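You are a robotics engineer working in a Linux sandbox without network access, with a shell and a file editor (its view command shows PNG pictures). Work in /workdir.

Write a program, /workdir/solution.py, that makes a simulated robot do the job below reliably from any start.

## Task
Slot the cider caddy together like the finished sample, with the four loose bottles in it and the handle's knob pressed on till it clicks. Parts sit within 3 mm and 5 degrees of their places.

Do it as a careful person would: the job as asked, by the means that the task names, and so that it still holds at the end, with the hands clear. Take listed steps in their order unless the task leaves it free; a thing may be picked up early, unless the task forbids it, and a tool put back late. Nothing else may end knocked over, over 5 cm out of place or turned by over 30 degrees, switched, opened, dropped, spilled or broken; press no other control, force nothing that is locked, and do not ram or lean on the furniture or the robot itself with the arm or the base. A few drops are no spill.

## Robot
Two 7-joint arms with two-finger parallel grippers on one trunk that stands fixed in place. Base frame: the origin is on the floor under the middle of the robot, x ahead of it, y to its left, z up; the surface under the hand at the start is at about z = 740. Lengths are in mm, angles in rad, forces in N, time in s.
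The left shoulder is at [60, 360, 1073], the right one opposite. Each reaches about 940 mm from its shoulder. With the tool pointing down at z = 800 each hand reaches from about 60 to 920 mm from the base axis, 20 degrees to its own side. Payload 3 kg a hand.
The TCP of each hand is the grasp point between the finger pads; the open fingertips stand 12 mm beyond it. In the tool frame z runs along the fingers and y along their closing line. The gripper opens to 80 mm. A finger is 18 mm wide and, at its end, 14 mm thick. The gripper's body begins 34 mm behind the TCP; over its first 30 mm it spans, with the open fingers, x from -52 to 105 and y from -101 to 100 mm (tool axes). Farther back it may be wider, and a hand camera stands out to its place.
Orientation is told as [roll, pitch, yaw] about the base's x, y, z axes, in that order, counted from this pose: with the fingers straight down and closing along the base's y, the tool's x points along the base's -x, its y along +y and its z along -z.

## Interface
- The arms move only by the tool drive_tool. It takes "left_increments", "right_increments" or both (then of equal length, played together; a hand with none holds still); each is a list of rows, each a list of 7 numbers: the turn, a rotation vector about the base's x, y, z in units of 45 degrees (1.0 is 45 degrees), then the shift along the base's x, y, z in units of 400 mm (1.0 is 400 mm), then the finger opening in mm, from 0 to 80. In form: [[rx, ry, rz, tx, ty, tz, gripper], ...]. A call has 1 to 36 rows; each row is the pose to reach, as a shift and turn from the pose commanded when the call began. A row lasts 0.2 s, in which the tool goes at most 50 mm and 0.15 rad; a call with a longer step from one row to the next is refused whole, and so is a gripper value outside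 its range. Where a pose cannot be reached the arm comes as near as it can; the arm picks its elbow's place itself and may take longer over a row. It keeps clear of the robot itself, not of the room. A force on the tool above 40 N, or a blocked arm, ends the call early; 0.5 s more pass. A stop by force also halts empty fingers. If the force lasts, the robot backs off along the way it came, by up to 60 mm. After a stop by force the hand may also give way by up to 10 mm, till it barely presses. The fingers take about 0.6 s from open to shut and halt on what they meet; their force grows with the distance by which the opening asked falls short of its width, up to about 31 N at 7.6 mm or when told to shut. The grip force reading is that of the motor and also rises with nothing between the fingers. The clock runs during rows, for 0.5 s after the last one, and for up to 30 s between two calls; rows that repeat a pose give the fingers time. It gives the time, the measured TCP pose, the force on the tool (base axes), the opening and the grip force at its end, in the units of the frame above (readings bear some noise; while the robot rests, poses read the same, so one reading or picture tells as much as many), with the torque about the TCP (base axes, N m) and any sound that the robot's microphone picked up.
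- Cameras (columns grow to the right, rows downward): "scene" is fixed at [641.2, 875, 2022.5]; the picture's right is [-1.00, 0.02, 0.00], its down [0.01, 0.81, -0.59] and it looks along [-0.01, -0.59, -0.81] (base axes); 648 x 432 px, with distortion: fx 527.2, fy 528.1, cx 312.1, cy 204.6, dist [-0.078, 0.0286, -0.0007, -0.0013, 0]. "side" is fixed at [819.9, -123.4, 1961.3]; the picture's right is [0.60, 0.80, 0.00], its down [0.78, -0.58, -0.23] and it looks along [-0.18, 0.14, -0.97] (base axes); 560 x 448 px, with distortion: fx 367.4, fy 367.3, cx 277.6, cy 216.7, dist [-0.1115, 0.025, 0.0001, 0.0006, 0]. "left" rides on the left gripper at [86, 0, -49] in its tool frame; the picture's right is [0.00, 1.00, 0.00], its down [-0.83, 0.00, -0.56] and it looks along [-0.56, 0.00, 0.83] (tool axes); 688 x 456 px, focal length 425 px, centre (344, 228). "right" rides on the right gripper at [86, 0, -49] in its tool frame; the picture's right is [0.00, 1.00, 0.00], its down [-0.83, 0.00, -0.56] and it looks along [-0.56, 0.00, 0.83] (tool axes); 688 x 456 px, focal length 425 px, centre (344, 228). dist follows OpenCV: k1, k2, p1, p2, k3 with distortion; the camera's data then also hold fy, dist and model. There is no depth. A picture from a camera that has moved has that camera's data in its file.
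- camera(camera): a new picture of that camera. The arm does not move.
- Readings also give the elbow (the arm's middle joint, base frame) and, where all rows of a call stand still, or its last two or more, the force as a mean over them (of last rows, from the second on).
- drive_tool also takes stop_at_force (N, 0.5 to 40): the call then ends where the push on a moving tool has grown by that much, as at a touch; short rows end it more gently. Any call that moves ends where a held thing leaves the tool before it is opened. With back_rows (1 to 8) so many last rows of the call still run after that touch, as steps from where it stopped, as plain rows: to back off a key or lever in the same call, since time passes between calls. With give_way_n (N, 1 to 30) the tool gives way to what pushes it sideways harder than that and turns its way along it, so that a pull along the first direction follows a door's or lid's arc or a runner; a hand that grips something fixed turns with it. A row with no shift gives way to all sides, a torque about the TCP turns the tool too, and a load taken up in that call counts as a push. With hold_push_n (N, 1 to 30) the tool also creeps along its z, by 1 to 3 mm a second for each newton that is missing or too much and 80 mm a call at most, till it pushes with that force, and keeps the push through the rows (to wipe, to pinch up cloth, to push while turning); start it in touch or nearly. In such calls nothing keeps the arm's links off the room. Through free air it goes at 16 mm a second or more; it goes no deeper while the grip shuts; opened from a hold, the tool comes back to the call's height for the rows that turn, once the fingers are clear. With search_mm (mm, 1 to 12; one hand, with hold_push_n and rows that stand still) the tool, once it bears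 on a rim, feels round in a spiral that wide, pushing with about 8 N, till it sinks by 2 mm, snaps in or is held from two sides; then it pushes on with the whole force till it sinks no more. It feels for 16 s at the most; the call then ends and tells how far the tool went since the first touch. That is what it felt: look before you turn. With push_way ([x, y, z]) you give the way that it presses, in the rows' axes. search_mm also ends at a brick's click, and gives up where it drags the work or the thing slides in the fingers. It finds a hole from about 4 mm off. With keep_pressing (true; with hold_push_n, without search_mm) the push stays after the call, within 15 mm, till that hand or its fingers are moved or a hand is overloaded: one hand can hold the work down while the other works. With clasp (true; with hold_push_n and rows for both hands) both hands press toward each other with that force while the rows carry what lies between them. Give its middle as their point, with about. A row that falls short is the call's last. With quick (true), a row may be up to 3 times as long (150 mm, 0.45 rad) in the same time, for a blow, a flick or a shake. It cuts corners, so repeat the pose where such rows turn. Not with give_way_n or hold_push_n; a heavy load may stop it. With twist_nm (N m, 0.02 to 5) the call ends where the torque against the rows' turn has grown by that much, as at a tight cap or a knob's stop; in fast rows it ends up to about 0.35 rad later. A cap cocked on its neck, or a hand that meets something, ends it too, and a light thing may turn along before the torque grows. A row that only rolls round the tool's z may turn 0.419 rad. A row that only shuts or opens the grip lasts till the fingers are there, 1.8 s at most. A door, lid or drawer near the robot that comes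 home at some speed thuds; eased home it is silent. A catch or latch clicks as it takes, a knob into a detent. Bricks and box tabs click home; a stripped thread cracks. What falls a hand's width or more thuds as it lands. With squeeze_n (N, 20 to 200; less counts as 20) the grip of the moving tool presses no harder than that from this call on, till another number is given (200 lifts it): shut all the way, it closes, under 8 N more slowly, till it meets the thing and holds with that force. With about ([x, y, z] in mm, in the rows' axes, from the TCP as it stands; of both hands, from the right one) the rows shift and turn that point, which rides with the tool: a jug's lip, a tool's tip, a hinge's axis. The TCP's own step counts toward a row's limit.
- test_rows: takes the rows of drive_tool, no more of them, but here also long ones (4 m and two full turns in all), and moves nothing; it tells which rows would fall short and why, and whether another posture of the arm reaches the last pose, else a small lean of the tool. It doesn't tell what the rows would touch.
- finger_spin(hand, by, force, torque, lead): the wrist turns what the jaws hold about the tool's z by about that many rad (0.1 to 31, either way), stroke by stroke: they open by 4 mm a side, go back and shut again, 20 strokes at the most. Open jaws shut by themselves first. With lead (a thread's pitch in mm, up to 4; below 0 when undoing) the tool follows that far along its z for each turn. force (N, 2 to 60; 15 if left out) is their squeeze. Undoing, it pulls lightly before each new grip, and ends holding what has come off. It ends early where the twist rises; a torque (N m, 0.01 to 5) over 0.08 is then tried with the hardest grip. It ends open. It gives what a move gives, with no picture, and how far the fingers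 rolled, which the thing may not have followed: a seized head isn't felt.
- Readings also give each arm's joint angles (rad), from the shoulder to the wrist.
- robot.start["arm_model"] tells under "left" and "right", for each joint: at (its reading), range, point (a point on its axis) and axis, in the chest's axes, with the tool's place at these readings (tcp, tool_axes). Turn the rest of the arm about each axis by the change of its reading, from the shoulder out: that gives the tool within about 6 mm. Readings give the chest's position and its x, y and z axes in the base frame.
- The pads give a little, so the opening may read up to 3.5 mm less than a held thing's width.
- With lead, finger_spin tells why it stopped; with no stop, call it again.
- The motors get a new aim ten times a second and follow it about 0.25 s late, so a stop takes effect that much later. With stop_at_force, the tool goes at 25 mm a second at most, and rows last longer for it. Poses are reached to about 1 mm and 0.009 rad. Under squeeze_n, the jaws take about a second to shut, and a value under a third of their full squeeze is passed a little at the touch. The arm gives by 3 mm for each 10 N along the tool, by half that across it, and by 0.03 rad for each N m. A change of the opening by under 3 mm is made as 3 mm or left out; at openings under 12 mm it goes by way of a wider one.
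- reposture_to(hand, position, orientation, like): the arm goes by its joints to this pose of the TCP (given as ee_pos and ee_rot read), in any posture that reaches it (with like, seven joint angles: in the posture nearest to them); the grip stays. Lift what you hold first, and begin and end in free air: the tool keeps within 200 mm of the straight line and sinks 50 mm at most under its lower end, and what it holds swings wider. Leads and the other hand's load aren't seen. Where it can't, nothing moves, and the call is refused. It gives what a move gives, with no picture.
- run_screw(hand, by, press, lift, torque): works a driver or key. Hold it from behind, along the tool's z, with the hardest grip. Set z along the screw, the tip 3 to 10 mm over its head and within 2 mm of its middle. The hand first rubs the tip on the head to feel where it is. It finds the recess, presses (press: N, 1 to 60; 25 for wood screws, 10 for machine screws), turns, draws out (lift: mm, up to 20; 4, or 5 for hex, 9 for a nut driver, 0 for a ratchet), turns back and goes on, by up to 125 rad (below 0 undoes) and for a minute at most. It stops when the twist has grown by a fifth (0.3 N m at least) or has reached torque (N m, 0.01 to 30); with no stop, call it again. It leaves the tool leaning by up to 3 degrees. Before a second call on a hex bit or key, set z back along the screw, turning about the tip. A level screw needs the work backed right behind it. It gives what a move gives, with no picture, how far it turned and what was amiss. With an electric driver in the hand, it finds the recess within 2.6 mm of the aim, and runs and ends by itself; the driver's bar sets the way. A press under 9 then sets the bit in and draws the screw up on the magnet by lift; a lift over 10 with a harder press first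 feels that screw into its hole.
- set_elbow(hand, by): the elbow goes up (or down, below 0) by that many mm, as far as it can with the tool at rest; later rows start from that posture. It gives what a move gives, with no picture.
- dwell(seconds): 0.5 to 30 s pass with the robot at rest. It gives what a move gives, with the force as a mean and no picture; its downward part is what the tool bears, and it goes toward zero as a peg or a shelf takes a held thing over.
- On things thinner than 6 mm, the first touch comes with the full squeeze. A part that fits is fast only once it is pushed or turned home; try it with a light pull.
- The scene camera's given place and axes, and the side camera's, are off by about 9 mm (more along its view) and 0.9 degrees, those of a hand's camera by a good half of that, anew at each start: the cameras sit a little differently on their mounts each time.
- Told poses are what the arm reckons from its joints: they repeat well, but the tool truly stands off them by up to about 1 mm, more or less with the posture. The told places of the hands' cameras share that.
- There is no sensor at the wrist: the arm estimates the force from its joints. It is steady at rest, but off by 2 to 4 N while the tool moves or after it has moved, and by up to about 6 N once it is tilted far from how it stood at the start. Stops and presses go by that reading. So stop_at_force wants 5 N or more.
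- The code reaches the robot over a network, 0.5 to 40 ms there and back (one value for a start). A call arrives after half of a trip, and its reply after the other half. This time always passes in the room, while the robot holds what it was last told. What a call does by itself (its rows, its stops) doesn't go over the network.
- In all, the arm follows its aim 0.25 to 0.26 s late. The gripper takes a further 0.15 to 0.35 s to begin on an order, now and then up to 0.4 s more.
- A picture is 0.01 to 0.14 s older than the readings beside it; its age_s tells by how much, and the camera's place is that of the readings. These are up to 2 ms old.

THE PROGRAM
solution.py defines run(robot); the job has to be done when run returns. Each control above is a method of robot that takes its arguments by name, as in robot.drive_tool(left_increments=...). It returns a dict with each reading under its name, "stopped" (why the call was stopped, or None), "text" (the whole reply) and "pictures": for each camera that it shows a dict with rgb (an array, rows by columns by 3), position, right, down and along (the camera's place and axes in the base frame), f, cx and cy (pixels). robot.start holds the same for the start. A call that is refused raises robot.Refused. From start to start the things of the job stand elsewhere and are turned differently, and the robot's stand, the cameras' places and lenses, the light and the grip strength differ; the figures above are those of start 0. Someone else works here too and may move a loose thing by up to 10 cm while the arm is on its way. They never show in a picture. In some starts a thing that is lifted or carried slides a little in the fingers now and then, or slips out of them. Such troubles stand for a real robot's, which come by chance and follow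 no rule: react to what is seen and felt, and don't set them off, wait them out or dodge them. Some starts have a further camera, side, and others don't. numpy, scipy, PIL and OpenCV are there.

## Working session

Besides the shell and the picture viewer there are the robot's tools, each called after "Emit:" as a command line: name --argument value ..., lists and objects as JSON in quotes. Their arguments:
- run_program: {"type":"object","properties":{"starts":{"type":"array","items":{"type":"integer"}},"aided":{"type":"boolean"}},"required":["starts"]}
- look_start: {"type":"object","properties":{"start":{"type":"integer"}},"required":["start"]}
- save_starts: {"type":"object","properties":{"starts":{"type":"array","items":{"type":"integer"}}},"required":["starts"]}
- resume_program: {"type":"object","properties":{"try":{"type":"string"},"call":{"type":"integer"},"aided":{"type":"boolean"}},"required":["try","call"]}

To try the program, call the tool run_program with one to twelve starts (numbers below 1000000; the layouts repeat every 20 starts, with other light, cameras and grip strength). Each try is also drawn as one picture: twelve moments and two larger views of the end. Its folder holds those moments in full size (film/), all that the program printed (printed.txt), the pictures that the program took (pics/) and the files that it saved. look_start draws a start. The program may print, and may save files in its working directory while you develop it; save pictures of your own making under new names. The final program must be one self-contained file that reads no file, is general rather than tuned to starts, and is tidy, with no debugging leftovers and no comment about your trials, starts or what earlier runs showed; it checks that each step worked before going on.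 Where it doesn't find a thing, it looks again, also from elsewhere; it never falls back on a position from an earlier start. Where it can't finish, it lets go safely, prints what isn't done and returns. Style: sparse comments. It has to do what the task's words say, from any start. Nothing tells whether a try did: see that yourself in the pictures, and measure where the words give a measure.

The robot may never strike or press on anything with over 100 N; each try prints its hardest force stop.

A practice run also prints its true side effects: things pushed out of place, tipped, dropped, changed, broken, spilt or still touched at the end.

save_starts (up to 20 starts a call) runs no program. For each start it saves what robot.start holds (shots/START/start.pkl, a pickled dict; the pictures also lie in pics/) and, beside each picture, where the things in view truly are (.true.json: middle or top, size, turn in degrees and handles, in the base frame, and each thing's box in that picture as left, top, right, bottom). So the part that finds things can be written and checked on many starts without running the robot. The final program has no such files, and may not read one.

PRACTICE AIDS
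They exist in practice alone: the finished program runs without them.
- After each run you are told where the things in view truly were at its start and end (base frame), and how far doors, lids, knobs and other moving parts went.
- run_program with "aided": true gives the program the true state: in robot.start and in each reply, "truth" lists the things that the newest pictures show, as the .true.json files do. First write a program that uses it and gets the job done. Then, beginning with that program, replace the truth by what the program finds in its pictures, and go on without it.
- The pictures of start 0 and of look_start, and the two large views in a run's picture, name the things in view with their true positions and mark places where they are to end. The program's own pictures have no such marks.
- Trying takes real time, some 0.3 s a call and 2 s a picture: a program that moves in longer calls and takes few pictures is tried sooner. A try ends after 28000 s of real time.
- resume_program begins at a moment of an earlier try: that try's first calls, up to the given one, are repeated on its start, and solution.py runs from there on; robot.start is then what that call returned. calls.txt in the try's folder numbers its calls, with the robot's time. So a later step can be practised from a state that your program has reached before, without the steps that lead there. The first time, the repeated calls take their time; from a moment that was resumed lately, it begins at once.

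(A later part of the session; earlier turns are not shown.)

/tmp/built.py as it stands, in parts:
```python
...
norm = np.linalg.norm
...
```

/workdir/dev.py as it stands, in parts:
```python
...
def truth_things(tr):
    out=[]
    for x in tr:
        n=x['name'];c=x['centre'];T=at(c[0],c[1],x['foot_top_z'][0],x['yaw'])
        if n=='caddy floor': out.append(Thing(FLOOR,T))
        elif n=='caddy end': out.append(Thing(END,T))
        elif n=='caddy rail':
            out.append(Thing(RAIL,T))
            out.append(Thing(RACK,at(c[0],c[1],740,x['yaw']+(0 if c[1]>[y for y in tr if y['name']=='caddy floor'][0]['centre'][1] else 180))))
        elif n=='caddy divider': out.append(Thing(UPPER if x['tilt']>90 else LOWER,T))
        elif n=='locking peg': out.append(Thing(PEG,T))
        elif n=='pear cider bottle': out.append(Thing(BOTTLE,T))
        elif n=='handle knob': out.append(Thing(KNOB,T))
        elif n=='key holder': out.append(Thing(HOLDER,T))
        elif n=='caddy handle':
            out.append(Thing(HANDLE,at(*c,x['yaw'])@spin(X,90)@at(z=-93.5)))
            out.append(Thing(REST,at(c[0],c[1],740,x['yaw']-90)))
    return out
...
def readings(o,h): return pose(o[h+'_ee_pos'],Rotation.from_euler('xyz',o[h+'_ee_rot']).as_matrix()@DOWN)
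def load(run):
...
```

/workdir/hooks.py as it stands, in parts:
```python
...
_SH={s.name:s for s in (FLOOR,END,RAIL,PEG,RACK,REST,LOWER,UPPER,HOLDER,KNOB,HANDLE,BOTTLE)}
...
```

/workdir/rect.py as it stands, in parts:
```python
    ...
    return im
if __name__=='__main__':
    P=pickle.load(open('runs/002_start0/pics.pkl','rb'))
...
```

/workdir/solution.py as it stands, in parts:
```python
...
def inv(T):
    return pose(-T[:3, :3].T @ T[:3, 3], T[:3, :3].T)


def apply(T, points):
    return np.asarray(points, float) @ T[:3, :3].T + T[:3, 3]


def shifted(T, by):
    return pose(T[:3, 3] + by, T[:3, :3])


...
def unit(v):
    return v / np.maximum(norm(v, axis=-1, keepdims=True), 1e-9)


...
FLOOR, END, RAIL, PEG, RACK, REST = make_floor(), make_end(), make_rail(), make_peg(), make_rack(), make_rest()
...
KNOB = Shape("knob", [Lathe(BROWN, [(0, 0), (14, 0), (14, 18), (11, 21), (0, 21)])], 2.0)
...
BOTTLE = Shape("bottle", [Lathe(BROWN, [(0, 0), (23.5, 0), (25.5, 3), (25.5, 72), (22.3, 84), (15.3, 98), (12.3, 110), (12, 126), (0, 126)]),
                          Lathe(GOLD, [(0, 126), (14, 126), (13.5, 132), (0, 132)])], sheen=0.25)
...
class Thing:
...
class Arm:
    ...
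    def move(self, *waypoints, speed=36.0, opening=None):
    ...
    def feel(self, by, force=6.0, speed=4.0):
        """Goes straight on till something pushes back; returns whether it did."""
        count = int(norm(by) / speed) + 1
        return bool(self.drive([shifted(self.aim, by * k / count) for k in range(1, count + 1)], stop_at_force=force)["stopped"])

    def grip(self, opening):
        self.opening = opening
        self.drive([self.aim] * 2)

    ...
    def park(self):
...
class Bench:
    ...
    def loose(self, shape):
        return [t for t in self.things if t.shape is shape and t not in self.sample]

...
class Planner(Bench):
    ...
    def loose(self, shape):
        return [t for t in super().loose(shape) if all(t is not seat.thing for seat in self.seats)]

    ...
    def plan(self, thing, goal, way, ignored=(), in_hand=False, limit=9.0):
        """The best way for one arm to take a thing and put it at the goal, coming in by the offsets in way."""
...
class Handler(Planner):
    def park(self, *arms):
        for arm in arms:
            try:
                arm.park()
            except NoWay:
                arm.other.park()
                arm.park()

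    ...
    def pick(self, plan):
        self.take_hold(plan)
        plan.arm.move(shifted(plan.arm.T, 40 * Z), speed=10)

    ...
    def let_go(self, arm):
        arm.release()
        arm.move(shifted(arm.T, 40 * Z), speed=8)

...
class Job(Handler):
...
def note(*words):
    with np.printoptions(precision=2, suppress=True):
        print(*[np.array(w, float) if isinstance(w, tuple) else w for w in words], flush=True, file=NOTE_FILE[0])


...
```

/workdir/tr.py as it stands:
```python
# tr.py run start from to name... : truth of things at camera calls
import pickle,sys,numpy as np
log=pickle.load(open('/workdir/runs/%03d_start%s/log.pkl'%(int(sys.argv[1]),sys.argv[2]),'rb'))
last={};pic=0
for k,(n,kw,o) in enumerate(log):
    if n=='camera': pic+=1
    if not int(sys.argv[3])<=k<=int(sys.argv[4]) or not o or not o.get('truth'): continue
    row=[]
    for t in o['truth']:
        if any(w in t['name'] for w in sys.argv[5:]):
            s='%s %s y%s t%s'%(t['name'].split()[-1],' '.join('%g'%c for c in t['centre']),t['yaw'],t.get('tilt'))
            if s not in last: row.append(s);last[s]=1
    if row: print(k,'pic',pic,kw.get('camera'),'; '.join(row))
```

View /workdir/v/a.png

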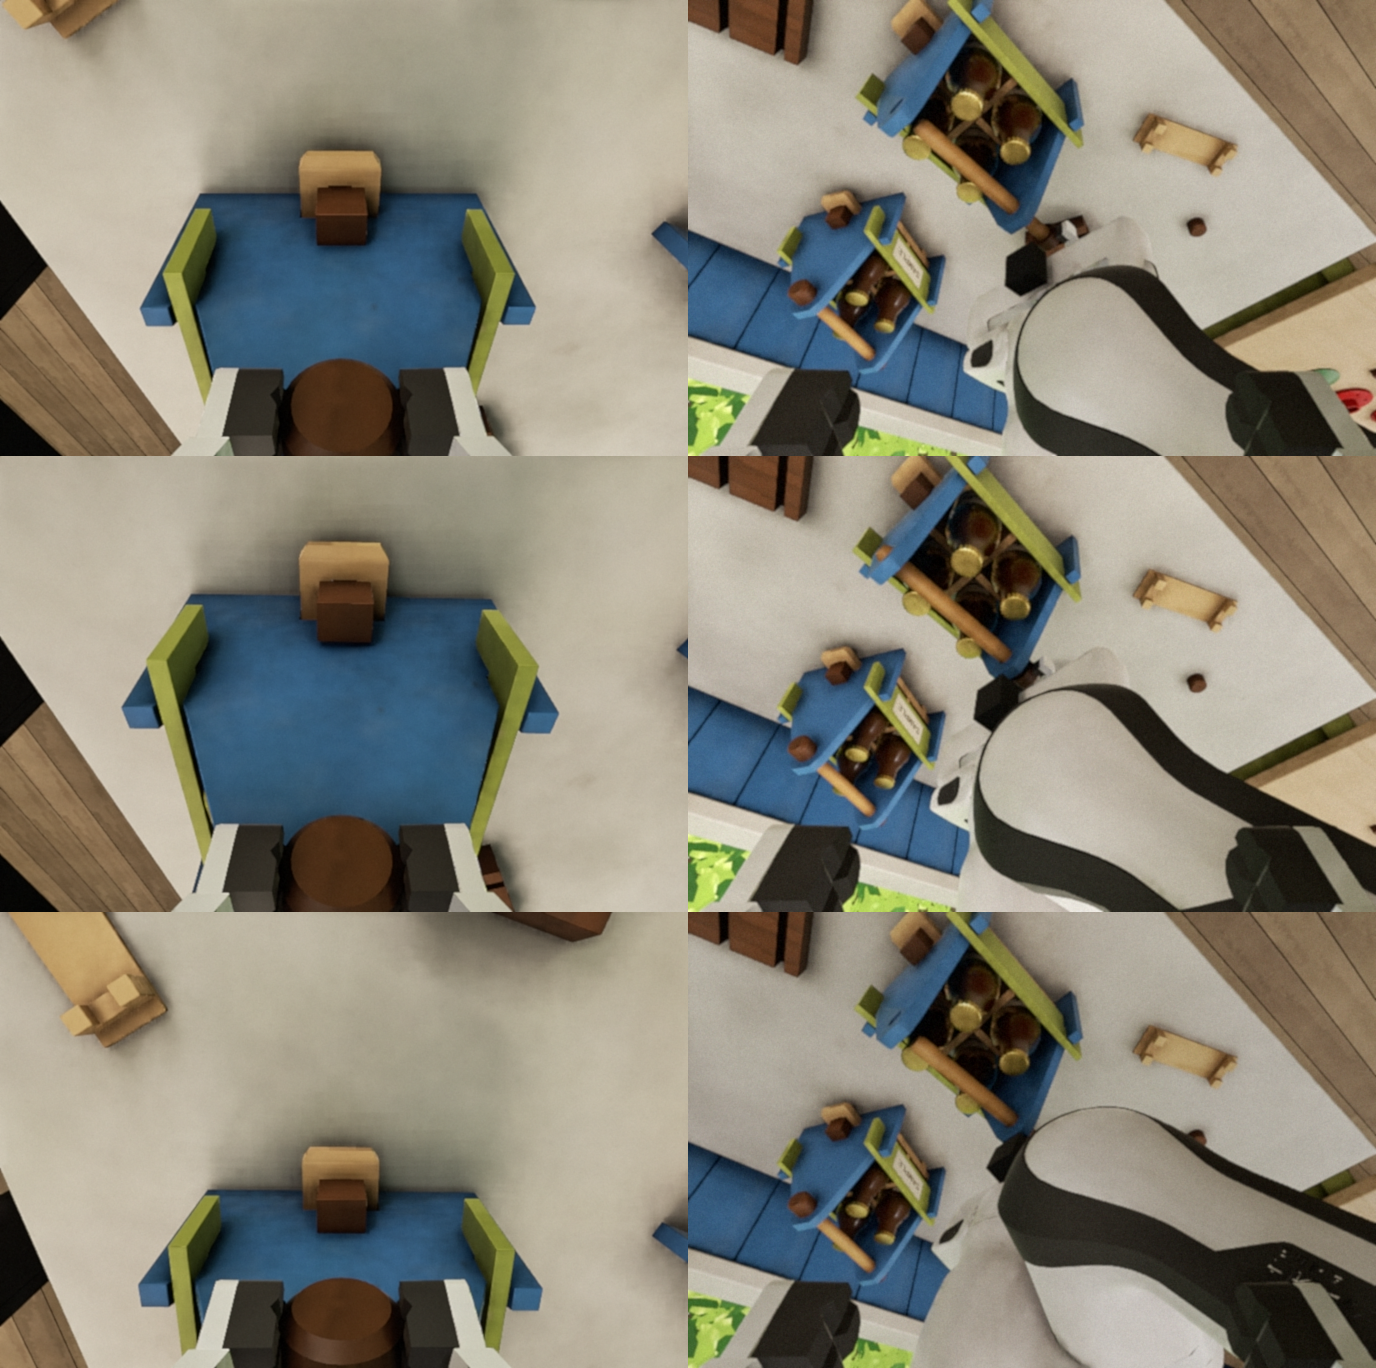

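```bash
cd /workdir; cat > te.py <<'E'
# te.py run start [calls...] : true errors of the parts in the floor's frame (latest truth of each thing up to that call)
import pickle,sys,numpy as np
def errors(log,upto):
    seen={}
    for n,kw,o in log[:upto+1]:
        if o and o.get('truth'):
            for t in o['truth']:
                key=t['name']
                L=seen.setdefault(key,[])
                L[:]=[x for x in L if np.linalg.norm(np.subtract(x['centre'],t['centre']))>25 or (key=='caddy divider' and abs(x['tilt']-t['tilt'])>90)]+[t]
    f=seen['caddy floor'][-1];a=np.radians(f['yaw']);
    if np.sin(a)<0: a+=np.pi
    R=np.array([[np.cos(a),np.sin(a),0],[-np.sin(a),np.cos(a),0],[0,0,1]]);c=np.r_[f['centre'][:2],740]
    nom={'caddy end':[(s*72.3,0,101.2) for s in(1,-1)],'caddy rail':[(0,s*69.2,75) for s in(1,-1)],'caddy divider':[(0,0,58)],'locking peg':[(s*88.9,0,29) for s in(1,-1)],
     'pear cider bottle':[(s*34.8,t*34.8,94) for s in(1,-1) for t in(1,-1)],'caddy handle':[(0.8,0,180)],'handle knob':[(-88.9,0,180)]}
    out=[]
    for name,ps in nom.items():
        for p in ps:
            best=[(R@(np.array(t['centre'])-c)-p,t) for t in seen.get(name,[])]
            for d,t in [b for b in best if np.linalg.norm(b[0])<14][-2 if name=='caddy divider' else -1:]:
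                out.append('%s(%s) t%d'%(name.split()[-1][:4],' '.join('%.1f'%v for v in d),min(t['tilt']%90,-t['tilt']%90)))
    return out
if __name__=='__main__':
    log=pickle.load(open('/workdir/runs/%03d_start%s/log.pkl'%(int(sys.argv[1]),sys.argv[2]),'rb'))
    for k in map(int,sys.argv[3:] or [len(log)]): print(k,*errors(log,k))
E
python3 te.py 15 1 308 336 364 597 621 644 677 758 782 817 | sed 's/rail.*rail([^)]*) t.//; s/divi.*peg([^)]*) t.//'; python3 tr.py 15 1 575 645 "cider" | cut -c1-200
```

```text
308 end(-0.5 0.2 -0.2) t0 divi(-1.0 -0.2 0.0) t0 divi(-1.0 -0.2 0.0) t0
336 end(-0.3 0.5 -0.2) t0 divi(-1.0 -0.2 0.0) t0 divi(-1.0 -0.2 0.0) t0
364 end(-0.1 -0.5 -0.2) t0 divi(-1.0 -0.2 0.0) t0 divi(0.0 0.0 0.0) t0
597 end(-0.1 -0.5 -0.2) t0 end(0.1 0.5 -0.2) t0   bott(-0.1 -1.3 0.0) t0
621 end(-0.1 -0.5 -0.2) t0 end(0.1 0.5 -0.2) t0   bott(-6.5 0.6 0.0) t0
644 end(-0.1 -0.5 -0.2) t0 end(0.1 0.5 -0.2) t0   bott(-6.4 -0.3 0.0) t0
677 end(-0.1 -0.5 -0.2) t0 end(0.1 0.5 -0.2) t0   bott(-6.4 -0.3 0.0) t0 bott(-0.3 0.3 0.0) t0
758 end(-0.1 -0.5 -0.2) t0 end(-0.7 -0.7 -0.2) t0   bott(-6.4 -0.3 0.0) t0 bott(-0.3 0.3 0.0) t0 bott(-1.9 0.4 0.0) t0
782 end(-0.1 -0.5 -0.2) t0 end(-0.7 -0.7 -0.2) t0   bott(-6.4 -0.3 0.0) t0 bott(-0.3 0.3 0.0) t0 bott(0.3 -0.3 0.0) t0
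817 end(-0.1 -0.5 -0.2) t0 end(-0.7 -0.7 -0.2) t0   bott(-6.4 -0.3 0.0) t0 bott(-0.3 0.3 0.0) t0 bott(0.3 -0.3 0.0) t0 bott(-0.9 1.1 0.0) t0
575 pic 172 None bottle 809 587 806 y87.0 t0; bottle 715 595 846 y49.0 t0; bottle 490 -297 806 y-157.0 t0; bottle 812 -73 806 y-110.0 t0
576 pic 172 None bottle 715 594 846 y49.0 t0
577 pic 172 None bottle 564 147 1061 y-87.0 t0
578 pic 172 None bottle 564 146 930 y-87.0 t0
583 pic 174 None bottle 564 145 929 y-87.0 t1
587 pic 176 None bottle 564 145 913 y-87.0 t1
590 pic 178 None bottle 564 146 914 y-87.0 t0
591 pic 178 None bottle 564 146 834 y-87.0 t0
612 pic 186 None bottle 563 144 835 y-87.0 t2
613 pic 186 None bottle 563 145 835 y-86.0 t2
614 pic 186 None bottle 562 143 835 y-86.0 t2
618 pic 188 None bottle 561 140 834 y-86.0 t0
632 pic 192 None bottle 562 140 834 y-86.0 t0
634 pic 192 None bottle 562 141 834 y-86.0 t0
637 pic 194 None bottle 562 143 835 y-85.0 t2
638 pic 194 None bottle 563 143 835 y-85.0 t3
640 pic 196 right bottle 563 143 835 y-85.0 t2
641 pic 196 None bottle 562 140 834 y-85.0 t0
```

```bash
cd /workdir; cat > tc.py <<'E'
# tc.py run start from to [name]: calls
from dev import *
log=pickle.load(open('/workdir/runs/%03d_start%s/log.pkl'%(int(sys.argv[1]),sys.argv[2]),'rb'))
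for k in range(int(sys.argv[3]),int(sys.argv[4])+1):
    n,kw,o=log[k]
    if n=='camera': continue
    if n=='test_rows': print(k,n,(o or {}).get('text','')[:150]);continue
    for h in('left','right'):
        if h+'_increments' in kw or kw.get('hand')==h:
            T=readings(o,h);print(k,n[:5],h[0],len(kw.get(h+'_increments',[])),'t%.1f'%o['time_s'],T[:3,3].round(1),T[:3,2],'w',o[h+'_width'],'g',o[h+'_gripper_force'],'F',o[h+'_force'],(o['stopped'] or '')[:50],[(t['centre'],t['tilt']) for t in o.get('truth',[]) if len(sys.argv)>5 and sys.argv[5] in t['name']])
E
python3 tc.py 15 14 96 105 knob; python3 tc.py 15 14 290 314 peg; python3 - <<'E'
import pickle,numpy as np
log=pickle.load(open('/workdir/runs/015_start14/log.pkl','rb'))
for k,h in ((104,'right'),(314,'left')):
    r=np.array(log[k][1][h+'_increments']);print(np.c_[r[:,:3]*45,r[:,3:6]*400].round().astype(int)[::2].tolist())
E
```

```text
96 drive r 5 t185.5 [ 719.4 -121.1  781.4] [ 0.   -0.01 -1.  ] w 50.0 g 0.0 F [-0.2, -1.3, 1.6]  [([719.0, -121.0, 751.0], 0)]
97 drive r 1 t186.2 [ 718.7 -120.2  781.5] [ 0.   -0.01 -1.  ] w 50.0 g 0.1 F [0.4, -0.3, 0.8]  [([719.0, -121.0, 751.0], 0)]
98 drive r 1 t186.9 [ 719.6 -121.1  781.4] [ 0.   -0.01 -1.  ] w 50.0 g 0.0 F [0.9, -0.4, 0.5]  [([719.0, -121.0, 751.0], 0)]
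99 drive r 7 t188.8 [ 718.7 -121.2  757. ] [ 0.   -0.01 -1.  ] w 50.0 g 0.0 F [0.2, 0.4, 1.4]  [([719.0, -121.0, 751.0], 0)]
100 drive r 2 t190.6 [ 718.8 -121.1  757.4] [ 0.   -0.01 -1.  ] w 26.6 g 40.0 F [-0.2, -0.7, 1.7]  [([719.0, -121.0, 751.0], 0)]
101 drive r 8 t192.8 [ 718.6 -121.1  797.6] [ 0.   -0.01 -1.  ] w 26.6 g 40.0 F [0.6, -1.1, 0.6]  [([718.0, -121.0, 791.0], 0)]
102 set_e r 0 t196.8 [ 718.3 -120.5  797.5] [ 0.   -0.01 -1.  ] w 26.6 g 39.5 F [0.1, -0.4, 0.0]  [([718.0, -120.0, 791.0], 0)]
103 test_rows every row is in reach
104 drive r 36 t205.1 [ 732.9 -428.3  806. ] [-0. -0. -1.] w 16.8 g 0.0 F [0.8, -0.5, 0.3] stopped in row 35 (right hand): the held thing lef [([782.0, -444.0, 755.0], 140)]
105 drive r 11 t207.8 [ 732.9 -428.   856.2] [ 0.   -0.01 -1.  ] w 0.0 g 31.3 F [0.8, -1.8, -0.1]  [([782.0, -463.0, 754.0], 90)]
291 drive l 6 t473.7 [ 388.5 -170.8  804.3] [ 0.81  0.38 -0.44] w 47.6 g 0.1 F [-2.2, 0.1, 3.3]  [([431.0, -152.0, 766.0], 0), ([615.0, -436.0, 766.0], 0)]
293 drive l 5 t475.3 [ 401.7 -163.9  796.3] [ 0.82  0.37 -0.45] w 47.6 g 0.0 F [-0.7, -0.5, 4.7]  [([431.0, -152.0, 766.0], 0), ([615.0, -436.0, 766.0], 0)]
294 drive l 1 t476.0 [ 401.4 -164.   796.6] [ 0.82  0.36 -0.45] w 47.6 g 0.0 F [-0.6, 0.0, 4.0]  [([431.0, -152.0, 766.0], 0), ([615.0, -436.0, 766.0], 0)]
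295 drive l 1 t476.7 [ 400.7 -165.3  797.7] [ 0.82  0.36 -0.45] w 47.6 g 0.1 F [0.4, 0.3, 3.6]  [([431.0, -152.0, 766.0], 0), ([615.0, -436.0, 766.0], 0)]
296 drive l 7 t478.6 [ 421.5 -155.   785.6] [ 0.82  0.36 -0.45] w 47.6 g 0.0 F [-1.3, -0.9, 3.5]  [([431.0, -152.0, 766.0], 0), ([615.0, -436.0, 766.0], 0)]
297 drive l 2 t480.1 [ 421.3 -155.1  785.6] [ 0.82  0.36 -0.45] w 25.2 g 39.6 F [-1.3, -0.9, 3.5]  [([431.0, -151.0, 766.0], 0), ([615.0, -436.0, 766.0], 0)]
298 drive l 8 t482.2 [ 421.5 -155.2  826. ] [ 0.82  0.36 -0.45] w 25.2 g 39.4 F [0.1, -0.1, 0.8]  [([431.0, -151.0, 806.0], 0), ([615.0, -436.0, 766.0], 0)]
299 test_rows left hand would fall short: row 6, 7, 8 (row 6: the arm would meet the other arm; short by 27.0 mm and 0.0 rad; another posture of the arm reaches the
300 test_rows left hand would fall short: row 7, 8, 9 (row 7: the arm would meet the other arm; short by 32.0 mm and 0.0 rad; another posture of the arm reaches the
301 test_rows left hand would fall short: row 6, 7 (row 6: the arm would meet the other arm; short by 27.0 mm and 0.0 rad; another posture of the arm reaches the la
302 test_rows left hand would fall short: row 6, 7, 8 (row 6: the arm would meet the other arm; short by 44.0 mm and 0.0 rad; another posture of the arm reaches the
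303 test_rows left hand would fall short: row 6, 7, 8 (row 6: the arm would meet the other arm; short by 16.0 mm and 0.0 rad; another posture of the arm reaches the
304 test_rows left hand would fall short: row 5, 6, 7 (row 5: the arm would meet the other arm; short by 12.0 mm and 0.0 rad; another posture of the arm reaches the
305 set_e l 0 t485.4 [ 421.4 -155.2  825.8] [ 0.82  0.36 -0.45] w 25.2 g 39.4 F [0.4, 0.6, 1.6]  [([431.0, -151.0, 806.0], 0), ([615.0, -436.0, 766.0], 0)]
306 test_rows left hand would fall short: row 6, 7, 8 (row 6: the arm would meet the other arm; short by 27.0 mm and 0.0 rad; another posture of the arm reaches the
307 test_rows left hand would fall short: row 6, 7 (row 6: the arm would meet the other arm; short by 18.0 mm and 0.105 rad; another posture of the arm reaches the 
308 test_rows left hand would fall short: row 6, 7, 8 (row 6: the arm would meet the other arm; short by 16.0 mm and 0.0 rad; another posture of the arm reaches the
309 test_rows left hand would fall short: row 5, 6, 7, 8 (row 5: the arm would meet the other arm; short by 12.0 mm and 0.0 rad; another posture of the arm reaches 
310 test_rows left hand would fall short: row 6, 7, 8 (row 6: the arm would meet the other arm; short by 16.0 mm and 0.0 rad; another posture of the arm reaches the
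311 test_rows left hand would fall short: row 5, 6, 7 (row 5: the arm would meet the other arm; short by 12.0 mm and 0.0 rad; another posture of the arm reaches the
312 set_e l 0 t488.2 [ 421.3 -155.2  825.7] [ 0.82  0.36 -0.45] w 25.2 g 39.4 F [0.3, 0.6, 1.6]  [([431.0, -151.0, 806.0], 0), ([615.0, -436.0, 766.0], 0)]
313 test_rows every row is in reach
314 drive l 34 t493.3 [475.5 101.5 968.2] [ 0.02  0.89 -0.45] w 0.0 g 30.7 F [-0.4, -2.1, 1.3] stopped in row 21 (left hand): the held thing left [([460.0, 45.0, 752.0], 91), ([615.0, -436.0, 766.0], 0)]
[[0, 0, 0, 0, 0, 7], [0, 0, 0, 0, 0, 45], [0, 0, 0, 0, 0, 104], [0, 0, 0, 0, 0, 141], [0, 0, 0, 0, 0, 152], [0, 0, 4, 1, -21, 160], [0, 0, 14, 3, -70, 178], [0, 0, 25, 6, -126, 198], [0, 0, 36, 8, -182, 217], [0, 0, 47, 11, -238, 238], [0, 0, 56, 13, -287, 255], [0, 0, 60, 14, -304, 261], [0, 0, 60, 14, -307, 255], [0, 0, 60, 14, -307, 218], [0, 0, 60, 14, -307, 159], [0, 0, 60, 14, -307, 99], [0, 0, 60, 14, -307, 40], [0, 0, 60, 14, -307, -4]]
[[0, 0, 0, 0, 0, 7], [0, 0, 0, 0, 0, 44], [0, 0, 0, 0, 0, 99], [0, 0, 0, 0, 0, 121], [0, 0, 1, 1, 6, 125], [0, 0, 9, 8, 36, 127], [0, 0, 21, 18, 83, 130], [0, 0, 33, 28, 131, 133], [0, 0, 45, 38, 178, 137], [0, 0, 57, 48, 225, 140], [0, 0, 69, 58, 273, 143], [0, 0, 81, 68, 320, 147], [0, 0, 93, 78, 368, 150], [0, 0, 105, 88, 415, 153], [0, 0, 117, 98, 463, 157], [0, 0, 128, 108, 510, 160], [0, 0, 140, 118, 558, 163]]
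```

```bash
cd /workdir; cp runs/015_start1/s01.pkl worlds/1.pkl
cat > e2.py <<'E'
def run(robot):
    fl=[t for t in robot.start['truth'] if t['name']=='caddy floor'][0]['centre']
    th,ol=min(WORLDS,key=lambda w:norm(np.array(w[0][0][1])[:2,3]-fl[:2]))
    b=Job(robot);b.things+=[Thing(_SH[n],np.array(T)) for n,T in th];b.outline=np.array(ol,np.float32);b.sample=b.things[1:16];b.floor=b.things[0]
    b.spot_check=lambda *a:(0,0)
    for arm in b.arms: arm.move(shifted(arm.T, Z * max(0, 1100 - arm.T[2, 3]))); arm.snap=lambda:None
    b.park(*b.arms)
    out=[]
    for shape,name,k in ((KNOB,'knob',0),(PEG,'peg',0),(BOTTLE,'cider',0),(END,'end',0),(PEG,'peg',1),(BOTTLE,'cider',1),(END,'end',1),(BOTTLE,'cider',2)):
        t=b.loose(shape)[k];plan=b.plan(t,t.T,[],limit=12)
        if not plan.arm: continue
        arm=plan.arm;home=t.T@plan.taken
        try:
            b.pick(plan);t0=robot.log[-1][2]['time_s'];low=arm.T
            arm.move(shifted(arm.T,Z*(250-(home[2,3]-740))),speed=30);A=arm.T;B=shifted(A,unit((arm.chain.shoulder-A[:3,3])*[1,1,0])*120);row=[]
            for n in range(8):
                arm.move(B,A,speed=30)
                tr=[x for x in robot.log[-1][2].get('truth',[]) if name in x['name'] and x['centre'][2]>900]
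                if tr: row.append(apply(inv(arm.T),tr[0]['centre']).round())
            note(name,'ok',np.array(row).astype(int).tolist());out.append(name+' ok')
            arm.move(low,speed=30);arm.feel(-41*Z,7);b.let_go(arm)
        except Trouble as e:
            note(name,e,arm.T[:3,3]);out.append('%s %s after %.0f s'%(name,e,robot.log[-1][2]['time_s']-t0 if 'slip' in str(e) else -1))
            if arm.held: break
            arm.grip(80);arm.move(shifted(arm.T,Z*max(0,1000-arm.T[2,3])))
    print(out)
E
python3 - <<'E'
import pickle,glob
W=[]
for s in range(20):
    th,_,ol=pickle.load(open(f'/workdir/worlds/{s}.pkl','rb'));W.append(([(n,T.round(5).tolist()) for n,T in th],ol.tolist()))
open('/workdir/worlds.txt','w').write('\nWORLDS='+repr(W)+'\n')
E
cat src/*.py worlds.txt e2.py hooks.py > solution.py
```

```text
(no output)
```

Emit:
run_program --starts '[14,3,1,22,45,66]' --aided true

```text
start 14: the program ran to its end; ended at 435 s after 174 calls; force stops 0; side effects: none; picture: runs/016_start14/film.png
truly, at the start (base frame, mm): caddy floor middle [625.0, 47.0, 754.0], turned -29.0 degrees; caddy divider middle [686.0, 272.0, 778.0], turned 7.0 degrees; caddy divider middle [729.0, -190.0, 778.0], turned 1.0 degrees; caddy end middle [673.0, 381.0, 849.0], turned 7.0 degrees; locking peg middle [431.0, -152.0, 766.0], turned 114.0 degrees; caddy rail middle [679.0, 327.0, 773.0], turned 7.0 degrees; caddy end middle [732.0, -300.0, 849.0], turned 1.0 degrees; locking peg middle [615.0, -436.0, 766.0], turned -129.0 degrees; caddy rail middle [731.0, -245.0, 773.0], turned 1.0 degrees; pear cider bottle middle [510.0, 438.0, 806.0], turned 126.0 degrees; pear cider bottle middle [864.0, 366.0, 806.0], turned -76.0 degrees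; pear cider bottle middle [581.0, -319.0, 806.0], turned -13.0 degrees; pear cider bottle middle [513.0, -414.0, 806.0], turned 143.0 degrees; caddy handle middle [460.0, 270.0, 764.0], turned 14.0 degrees; handle knob middle [719.0, -121.0, 751.0], turned -138.0 degrees; handle rest middle [461.0, 269.0, 752.0], turned -76.0 degrees
truly, at the end (base frame, mm): caddy floor middle [625.0, 47.0, 754.0], turned -29.0 degrees; caddy divider middle [686.0, 272.0, 778.0], turned 7.0 degrees; caddy divider middle [729.0, -190.0, 778.0], turned 1.0 degrees; caddy end middle [673.0, 381.0, 849.0], turned 7.0 degrees; locking peg middle [431.0, -152.0, 766.0], turned 116.0 degrees; caddy rail middle [679.0, 327.0, 773.0], turned 7.0 degrees; caddy end middle [732.0, -301.0, 849.0], turned 1.0 degrees; locking peg middle [615.0, -436.0, 766.0], turned -128.0 degrees; caddy rail middle [731.0, -245.0, 773.0], turned 1.0 degrees; pear cider bottle middle [509.0, 438.0, 806.0], turned 125.0 degrees; pear cider bottle middle [864.0, 368.0, 806.0], turned -76.0 degrees; pear cider bottle middle [580.0, -319.0, 806.0], turned -13.0 degrees; pear cider bottle middle [513.0, -414.0, 806.0], turned 143.0 degrees; caddy handle middle [460.0, 270.0, 764.0], turned 14.0 degrees; handle knob middle [518.0, -106.0, 751.0], turned -101.0 degrees; handle rest middle [461.0, 269.0, 752.0], turned -76.0 degrees
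['knob the knob slipped out of the fingers after 10 s', 'peg ok', 'cider ok', 'end ok', 'peg ok', 'cider ok', 'end ok', 'cider ok']

start 3: the program ran to its end; ended at 439 s after 174 calls; force stops 0; side effects: none; picture: runs/016_start3/film.png
truly, at the start (base frame, mm): caddy floor middle [514.0, -80.0, 754.0], turned 8.0 degrees; caddy divider middle [647.0, 211.0, 778.0], turned -33.0 degrees; caddy divider middle [659.0, -211.0, 778.0], turned 2.0 degrees; caddy end middle [707.0, 303.0, 849.0], turned -33.0 degrees; locking peg middle [574.0, 51.0, 766.0], turned -7.0 degrees; caddy rail middle [677.0, 257.0, 773.0], turned -33.0 degrees; caddy end middle [663.0, -321.0, 849.0], turned 2.0 degrees; locking peg middle [449.0, -380.0, 766.0], turned -131.0 degrees; caddy rail middle [661.0, -266.0, 773.0], turned 2.0 degrees; pear cider bottle middle [744.0, 450.0, 806.0], turned 153.0 degrees; pear cider bottle middle [509.0, 380.0, 806.0], turned 147.0 degrees; pear cider bottle middle [727.0, -406.0, 806.0], turned -161.0 degrees; pear cider bottle middle [573.0, -420.0, 806.0], turned -114.0 degrees; caddy handle middle [485.0, 117.0, 764.0], turned 14.0 degrees; handle knob middle [666.0, -517.0, 751.0], turned 42.0 degrees; grooved holder middle [677.0, 257.0, 754.0], turned -123.0 degrees
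truly, at the end (base frame, mm): caddy floor middle [514.0, -80.0, 754.0], turned 8.0 degrees; caddy divider middle [647.0, 211.0, 778.0], turned -33.0 degrees; caddy divider middle [659.0, -211.0, 778.0], turned 2.0 degrees; caddy end middle [707.0, 305.0, 849.0], turned -33.0 degrees; locking peg middle [574.0, 51.0, 766.0], turned -7.0 degrees; caddy rail middle [677.0, 258.0, 773.0], turned -33.0 degrees; caddy end middle [661.0, -321.0, 849.0], turned 2.0 degrees; locking peg middle [451.0, -381.0, 766.0], turned -137.0 degrees; caddy rail middle [661.0, -266.0, 773.0], turned 2.0 degrees; pear cider bottle middle [744.0, 450.0, 806.0], turned 154.0 degrees; pear cider bottle middle [509.0, 381.0, 806.0], turned 147.0 degrees; pear cider bottle middle [726.0, -405.0, 806.0], turned -161.0 degrees; pear cider bottle middle [573.0, -420.0, 806.0], turned -114.0 degrees; caddy handle middle [485.0, 117.0, 764.0], turned 14.0 degrees; handle knob middle [666.0, -517.0, 751.0], turned 41.0 degrees; grooved holder middle [677.0, 258.0, 754.0], turned -123.0 degrees
['knob ok', 'peg ok', 'cider ok', 'end ok', 'peg the peg slipped out of the fingers after 59 s', 'cider ok', 'end ok', 'cider ok']

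start 1: the program ran to its end; ended at 215 s after 85 calls; force stops 0; side effects: caddy end1 is still touched; picture: runs/016_start1/film.png
truly, at the start (base frame, mm): caddy floor middle [689.0, 175.0, 754.0], turned -91.0 degrees; caddy divider middle [722.0, 349.0, 778.0], turned -27.0 degrees; caddy divider middle [656.0, -102.0, 778.0], turned 14.0 degrees; caddy end middle [772.0, 447.0, 849.0], turned -27.0 degrees; locking peg middle [652.0, -305.0, 766.0], turned 25.0 degrees; caddy rail middle [747.0, 398.0, 773.0], turned -27.0 degrees; caddy end middle [682.0, -208.0, 849.0], turned 14.0 degrees; locking peg middle [646.0, 23.0, 766.0], turned -97.0 degrees; caddy rail middle [669.0, -155.0, 773.0], turned 14.0 degrees; pear cider bottle middle [809.0, 587.0, 806.0], turned 87.0 degrees; pear cider bottle middle [716.0, 594.0, 806.0], turned 49.0 degrees; pear cider bottle middle [732.0, -361.0, 806.0], turned -143.0 degrees; pear cider bottle middle [812.0, -73.0, 806.0], turned -110.0 degrees; caddy handle middle [482.0, 370.0, 764.0], turned 20.0 degrees; handle knob middle [451.0, 88.0, 751.0], turned -176.0 degrees; grooved holder middle [669.0, -155.0, 754.0], turned -76.0 degrees
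truly, at the end (base frame, mm): caddy floor middle [689.0, 175.0, 754.0], turned -91.0 degrees; caddy divider middle [722.0, 349.0, 778.0], turned -27.0 degrees; caddy divider middle [656.0, -102.0, 778.0], turned 14.0 degrees; caddy end middle [771.0, 448.0, 1120.0], turned -27.0 degrees; locking peg middle [652.0, -305.0, 766.0], turned 25.0 degrees; caddy rail middle [747.0, 398.0, 773.0], turned -27.0 degrees; caddy end middle [682.0, -208.0, 849.0], turned 14.0 degrees; locking peg middle [646.0, 23.0, 766.0], turned -97.0 degrees; caddy rail middle [669.0, -155.0, 773.0], turned 14.0 degrees; pear cider bottle middle [809.0, 587.0, 806.0], turned 87.0 degrees; pear cider bottle middle [716.0, 594.0, 806.0], turned 49.0 degrees; pear cider bottle middle [732.0, -361.0, 806.0], turned -143.0 degrees; pear cider bottle middle [811.0, -73.0, 806.0], turned -111.0 degrees; caddy handle middle [482.0, 370.0, 764.0], turned 20.0 degrees; handle knob middle [451.0, 87.0, 751.0], turned -175.0 degrees
['knob ok', 'peg ok', 'cider ok', 'end the left arm was stopped: out of reach after -1 s']

start 22: the program ran to its end; ended at 403 s after 157 calls; force stops 0; side effects: none; picture: runs/016_start22/film.png
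truly, at the start (base frame, mm): caddy floor middle [592.0, -71.0, 754.0], turned 166.0 degrees; caddy divider middle [787.0, 191.0, 778.0], turned -35.0 degrees; caddy divider middle [682.0, -216.0, 778.0], turned 14.0 degrees; caddy end middle [851.0, 281.0, 849.0], turned -35.0 degrees; locking peg middle [641.0, 51.0, 766.0], turned -52.0 degrees; caddy rail middle [819.0, 236.0, 773.0], turned -35.0 degrees; caddy end middle [709.0, -323.0, 849.0], turned 14.0 degrees; locking peg middle [538.0, -399.0, 766.0], turned -143.0 degrees; caddy rail middle [695.0, -270.0, 773.0], turned 14.0 degrees; pear cider bottle middle [627.0, 310.0, 806.0], turned 176.0 degrees; pear cider bottle middle [705.0, 414.0, 806.0], turned 24.0 degrees; pear cider bottle middle [724.0, -536.0, 806.0], turned -177.0 degrees; pear cider bottle middle [673.0, -442.0, 806.0], turned 127.0 degrees; caddy handle middle [511.0, 247.0, 764.0], turned 4.0 degrees; handle knob middle [540.0, -523.0, 751.0], turned 34.0 degrees; handle rest middle [512.0, 247.0, 752.0], turned -86.0 degrees
truly, at the end (base frame, mm): caddy floor middle [592.0, -71.0, 754.0], turned 166.0 degrees; caddy divider middle [787.0, 191.0, 778.0], turned -35.0 degrees; caddy divider middle [682.0, -181.0, 778.0], turned 12.0 degrees; caddy end middle [852.0, 280.0, 849.0], turned -35.0 degrees; locking peg middle [603.0, 25.0, 750.0], turned -38.0 degrees; caddy rail middle [819.0, 236.0, 773.0], turned -35.0 degrees; caddy end middle [734.0, -385.0, 762.0], turned 18.0 degrees; locking peg middle [538.0, -399.0, 766.0], turned -143.0 degrees; caddy rail middle [694.0, -235.0, 773.0], turned 12.0 degrees; pear cider bottle middle [627.0, 310.0, 806.0], turned 176.0 degrees; pear cider bottle middle [704.0, 415.0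, 806.0], turned 17.0 degrees; pear cider bottle middle [724.0, -538.0, 806.0], turned -178.0 degrees; pear cider bottle middle [674.0, -442.0, 806.0], turned 126.0 degrees; caddy handle middle [511.0, 247.0, 764.0], turned 4.0 degrees; handle knob middle [539.0, -523.0, 751.0], turned 39.0 degrees; grooved holder middle [694.0, -235.0, 754.0], turned -78.0 degrees
['knob ok', 'peg ok', 'peg the peg slipped out of the fingers after 35 s', 'cider ok', 'end the end slipped out of the fingers after 32 s', 'peg no clear way for the right arm after -1 s', 'cider ok', 'end ok', 'cider ok']

start 45: the program ran to its end; ended at 398 s after 156 calls; force stops 0; side effects: none; picture: runs/016_start45/film.png
truly, at the start (base frame, mm): caddy floor middle [584.0, -97.0, 754.0], turned -9.0 degrees; caddy divider middle [698.0, 128.0, 778.0], turned 1.0 degrees; caddy divider middle [653.0, -280.0, 778.0], turned -5.0 degrees; caddy end middle [696.0, 238.0, 849.0], turned 1.0 degrees; locking peg middle [495.0, -423.0, 766.0], turned -156.0 degrees; caddy rail middle [697.0, 183.0, 773.0], turned 1.0 degrees; caddy end middle [643.0, -390.0, 849.0], turned -5.0 degrees; locking peg middle [841.0, -283.0, 766.0], turned -2.0 degrees; caddy rail middle [648.0, -335.0, 773.0], turned -5.0 degrees; pear cider bottle middle [738.0, 357.0, 806.0], turned -39.0 degrees; pear cider bottle middle [504.0, 346.0, 806.0], turned 114.0 degrees; pear cider bottle middle [617.0, -517.0, 806.0], turned 73.0 degrees; pear cider bottle middle [406.0, -211.0, 806.0], turned -25.0 degrees; caddy handle middle [478.0, 107.0, 764.0], turned 1.0 degrees; handle knob middle [736.0, -470.0, 751.0], turned 18.0 degrees; grooved holder middle [697.0, 183.0, 754.0], turned -89.0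 degrees
truly, at the end (base frame, mm): caddy floor middle [584.0, -97.0, 754.0], turned -9.0 degrees; caddy divider middle [698.0, 128.0, 778.0], turned 1.0 degrees; caddy divider middle [653.0, -280.0, 778.0], turned -5.0 degrees; caddy end middle [695.0, 239.0, 849.0], turned 1.0 degrees; locking peg middle [520.0, -388.0, 750.0], turned -71.0 degrees; caddy rail middle [697.0, 183.0, 773.0], turned 1.0 degrees; caddy end middle [643.0, -390.0, 849.0], turned -5.0 degrees; locking peg middle [841.0, -283.0, 766.0], turned -2.0 degrees; caddy rail middle [648.0, -335.0, 773.0], turned -5.0 degrees; pear cider bottle middle [737.0, 357.0, 806.0], turned -38.0 degrees; pear cider bottle middle [503.0, 347.0, 806.0], turned 114.0 degrees; pear cider bottle middle [617.0, -515.0, 806.0], turned 73.0 degrees; pear cider bottle middle [406.0, -211.0, 806.0], turned -25.0 degrees; caddy handle middle [478.0, 107.0, 764.0], turned 1.0 degrees; handle knob middle [736.0, -470.0, 751.0], turned 19.0 degrees; handle rest middle [479.0, 106.0, 752.0], turned -89.0 degrees
['knob ok', 'peg the peg slipped out of the fingers after 23 s', 'cider ok', 'end ok', 'cider ok', 'end ok', 'cider ok']

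start 66: the program ran to its end; ended at 480 s after 185 calls; force stops 0; side effects: none; picture: runs/016_start66/film.png
truly, at the start (base frame, mm): caddy floor middle [574.0, 65.0, 754.0], turned 170.0 degrees; caddy divider middle [775.0, 297.0, 778.0], turned 21.0 degrees; caddy divider middle [648.0, -129.0, 778.0], turned 4.0 degrees; caddy end middle [736.0, 400.0, 849.0], turned 21.0 degrees; locking peg middle [573.0, -54.0, 766.0], turned 29.0 degrees; caddy rail middle [756.0, 349.0, 773.0], turned 21.0 degrees; caddy end middle [656.0, -239.0, 849.0], turned 4.0 degrees; locking peg middle [477.0, -250.0, 766.0], turned -54.0 degrees; caddy rail middle [652.0, -184.0, 773.0], turned 4.0 degrees; pear cider bottle middle [865.0, 516.0, 806.0], turned 77.0 degrees; pear cider bottle middle [537.0, 550.0, 806.0], turned 155.0 degrees; pear cider bottle middle [721.0, -351.0, 806.0], turned -18.0 degrees; pear cider bottle middle [430.0, -69.0, 806.0], turned 20.0 degrees; caddy handle middle [503.0, 309.0, 764.0], turned 2.0 degrees; handle knob middle [511.0, -328.0, 751.0], turned -62.0 degrees; handle rest middle [504.0, 308.0, 752.0], turned -88.0 degrees
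truly, at the end (base frame, mm): caddy floor middle [574.0, 65.0, 754.0], turned 170.0 degrees; caddy divider middle [775.0, 297.0, 778.0], turned 21.0 degrees; caddy divider middle [648.0, -129.0, 778.0], turned 4.0 degrees; caddy end middle [736.0, 400.0, 849.0], turned 21.0 degrees; locking peg middle [574.0, -54.0, 766.0], turned 29.0 degrees; caddy rail middle [756.0, 349.0, 773.0], turned 21.0 degrees; caddy end middle [654.0, -239.0, 849.0], turned 4.0 degrees; locking peg middle [477.0, -250.0, 766.0], turned -54.0 degrees; caddy rail middle [652.0, -184.0, 773.0], turned 4.0 degrees; pear cider bottle middle [866.0, 516.0, 806.0], turned 77.0 degrees; pear cider bottle middle [537.0, 550.0, 806.0], turned 155.0 degrees; pear cider bottle middle [722.0, -350.0, 806.0], turned -18.0 degrees; pear cider bottle middle [430.0, -69.0, 806.0], turned 20.0 degrees; caddy handle middle [503.0, 309.0, 764.0], turned 2.0 degrees; handle knob middle [511.0, -328.0, 751.0], turned -62.0 degrees; handle rest middle [504.0, 308.0, 752.0], turned -88.0 degrees
['knob ok', 'peg ok', 'cider ok', 'end ok', 'peg ok', 'cider ok', 'end ok', 'cider ok']
```

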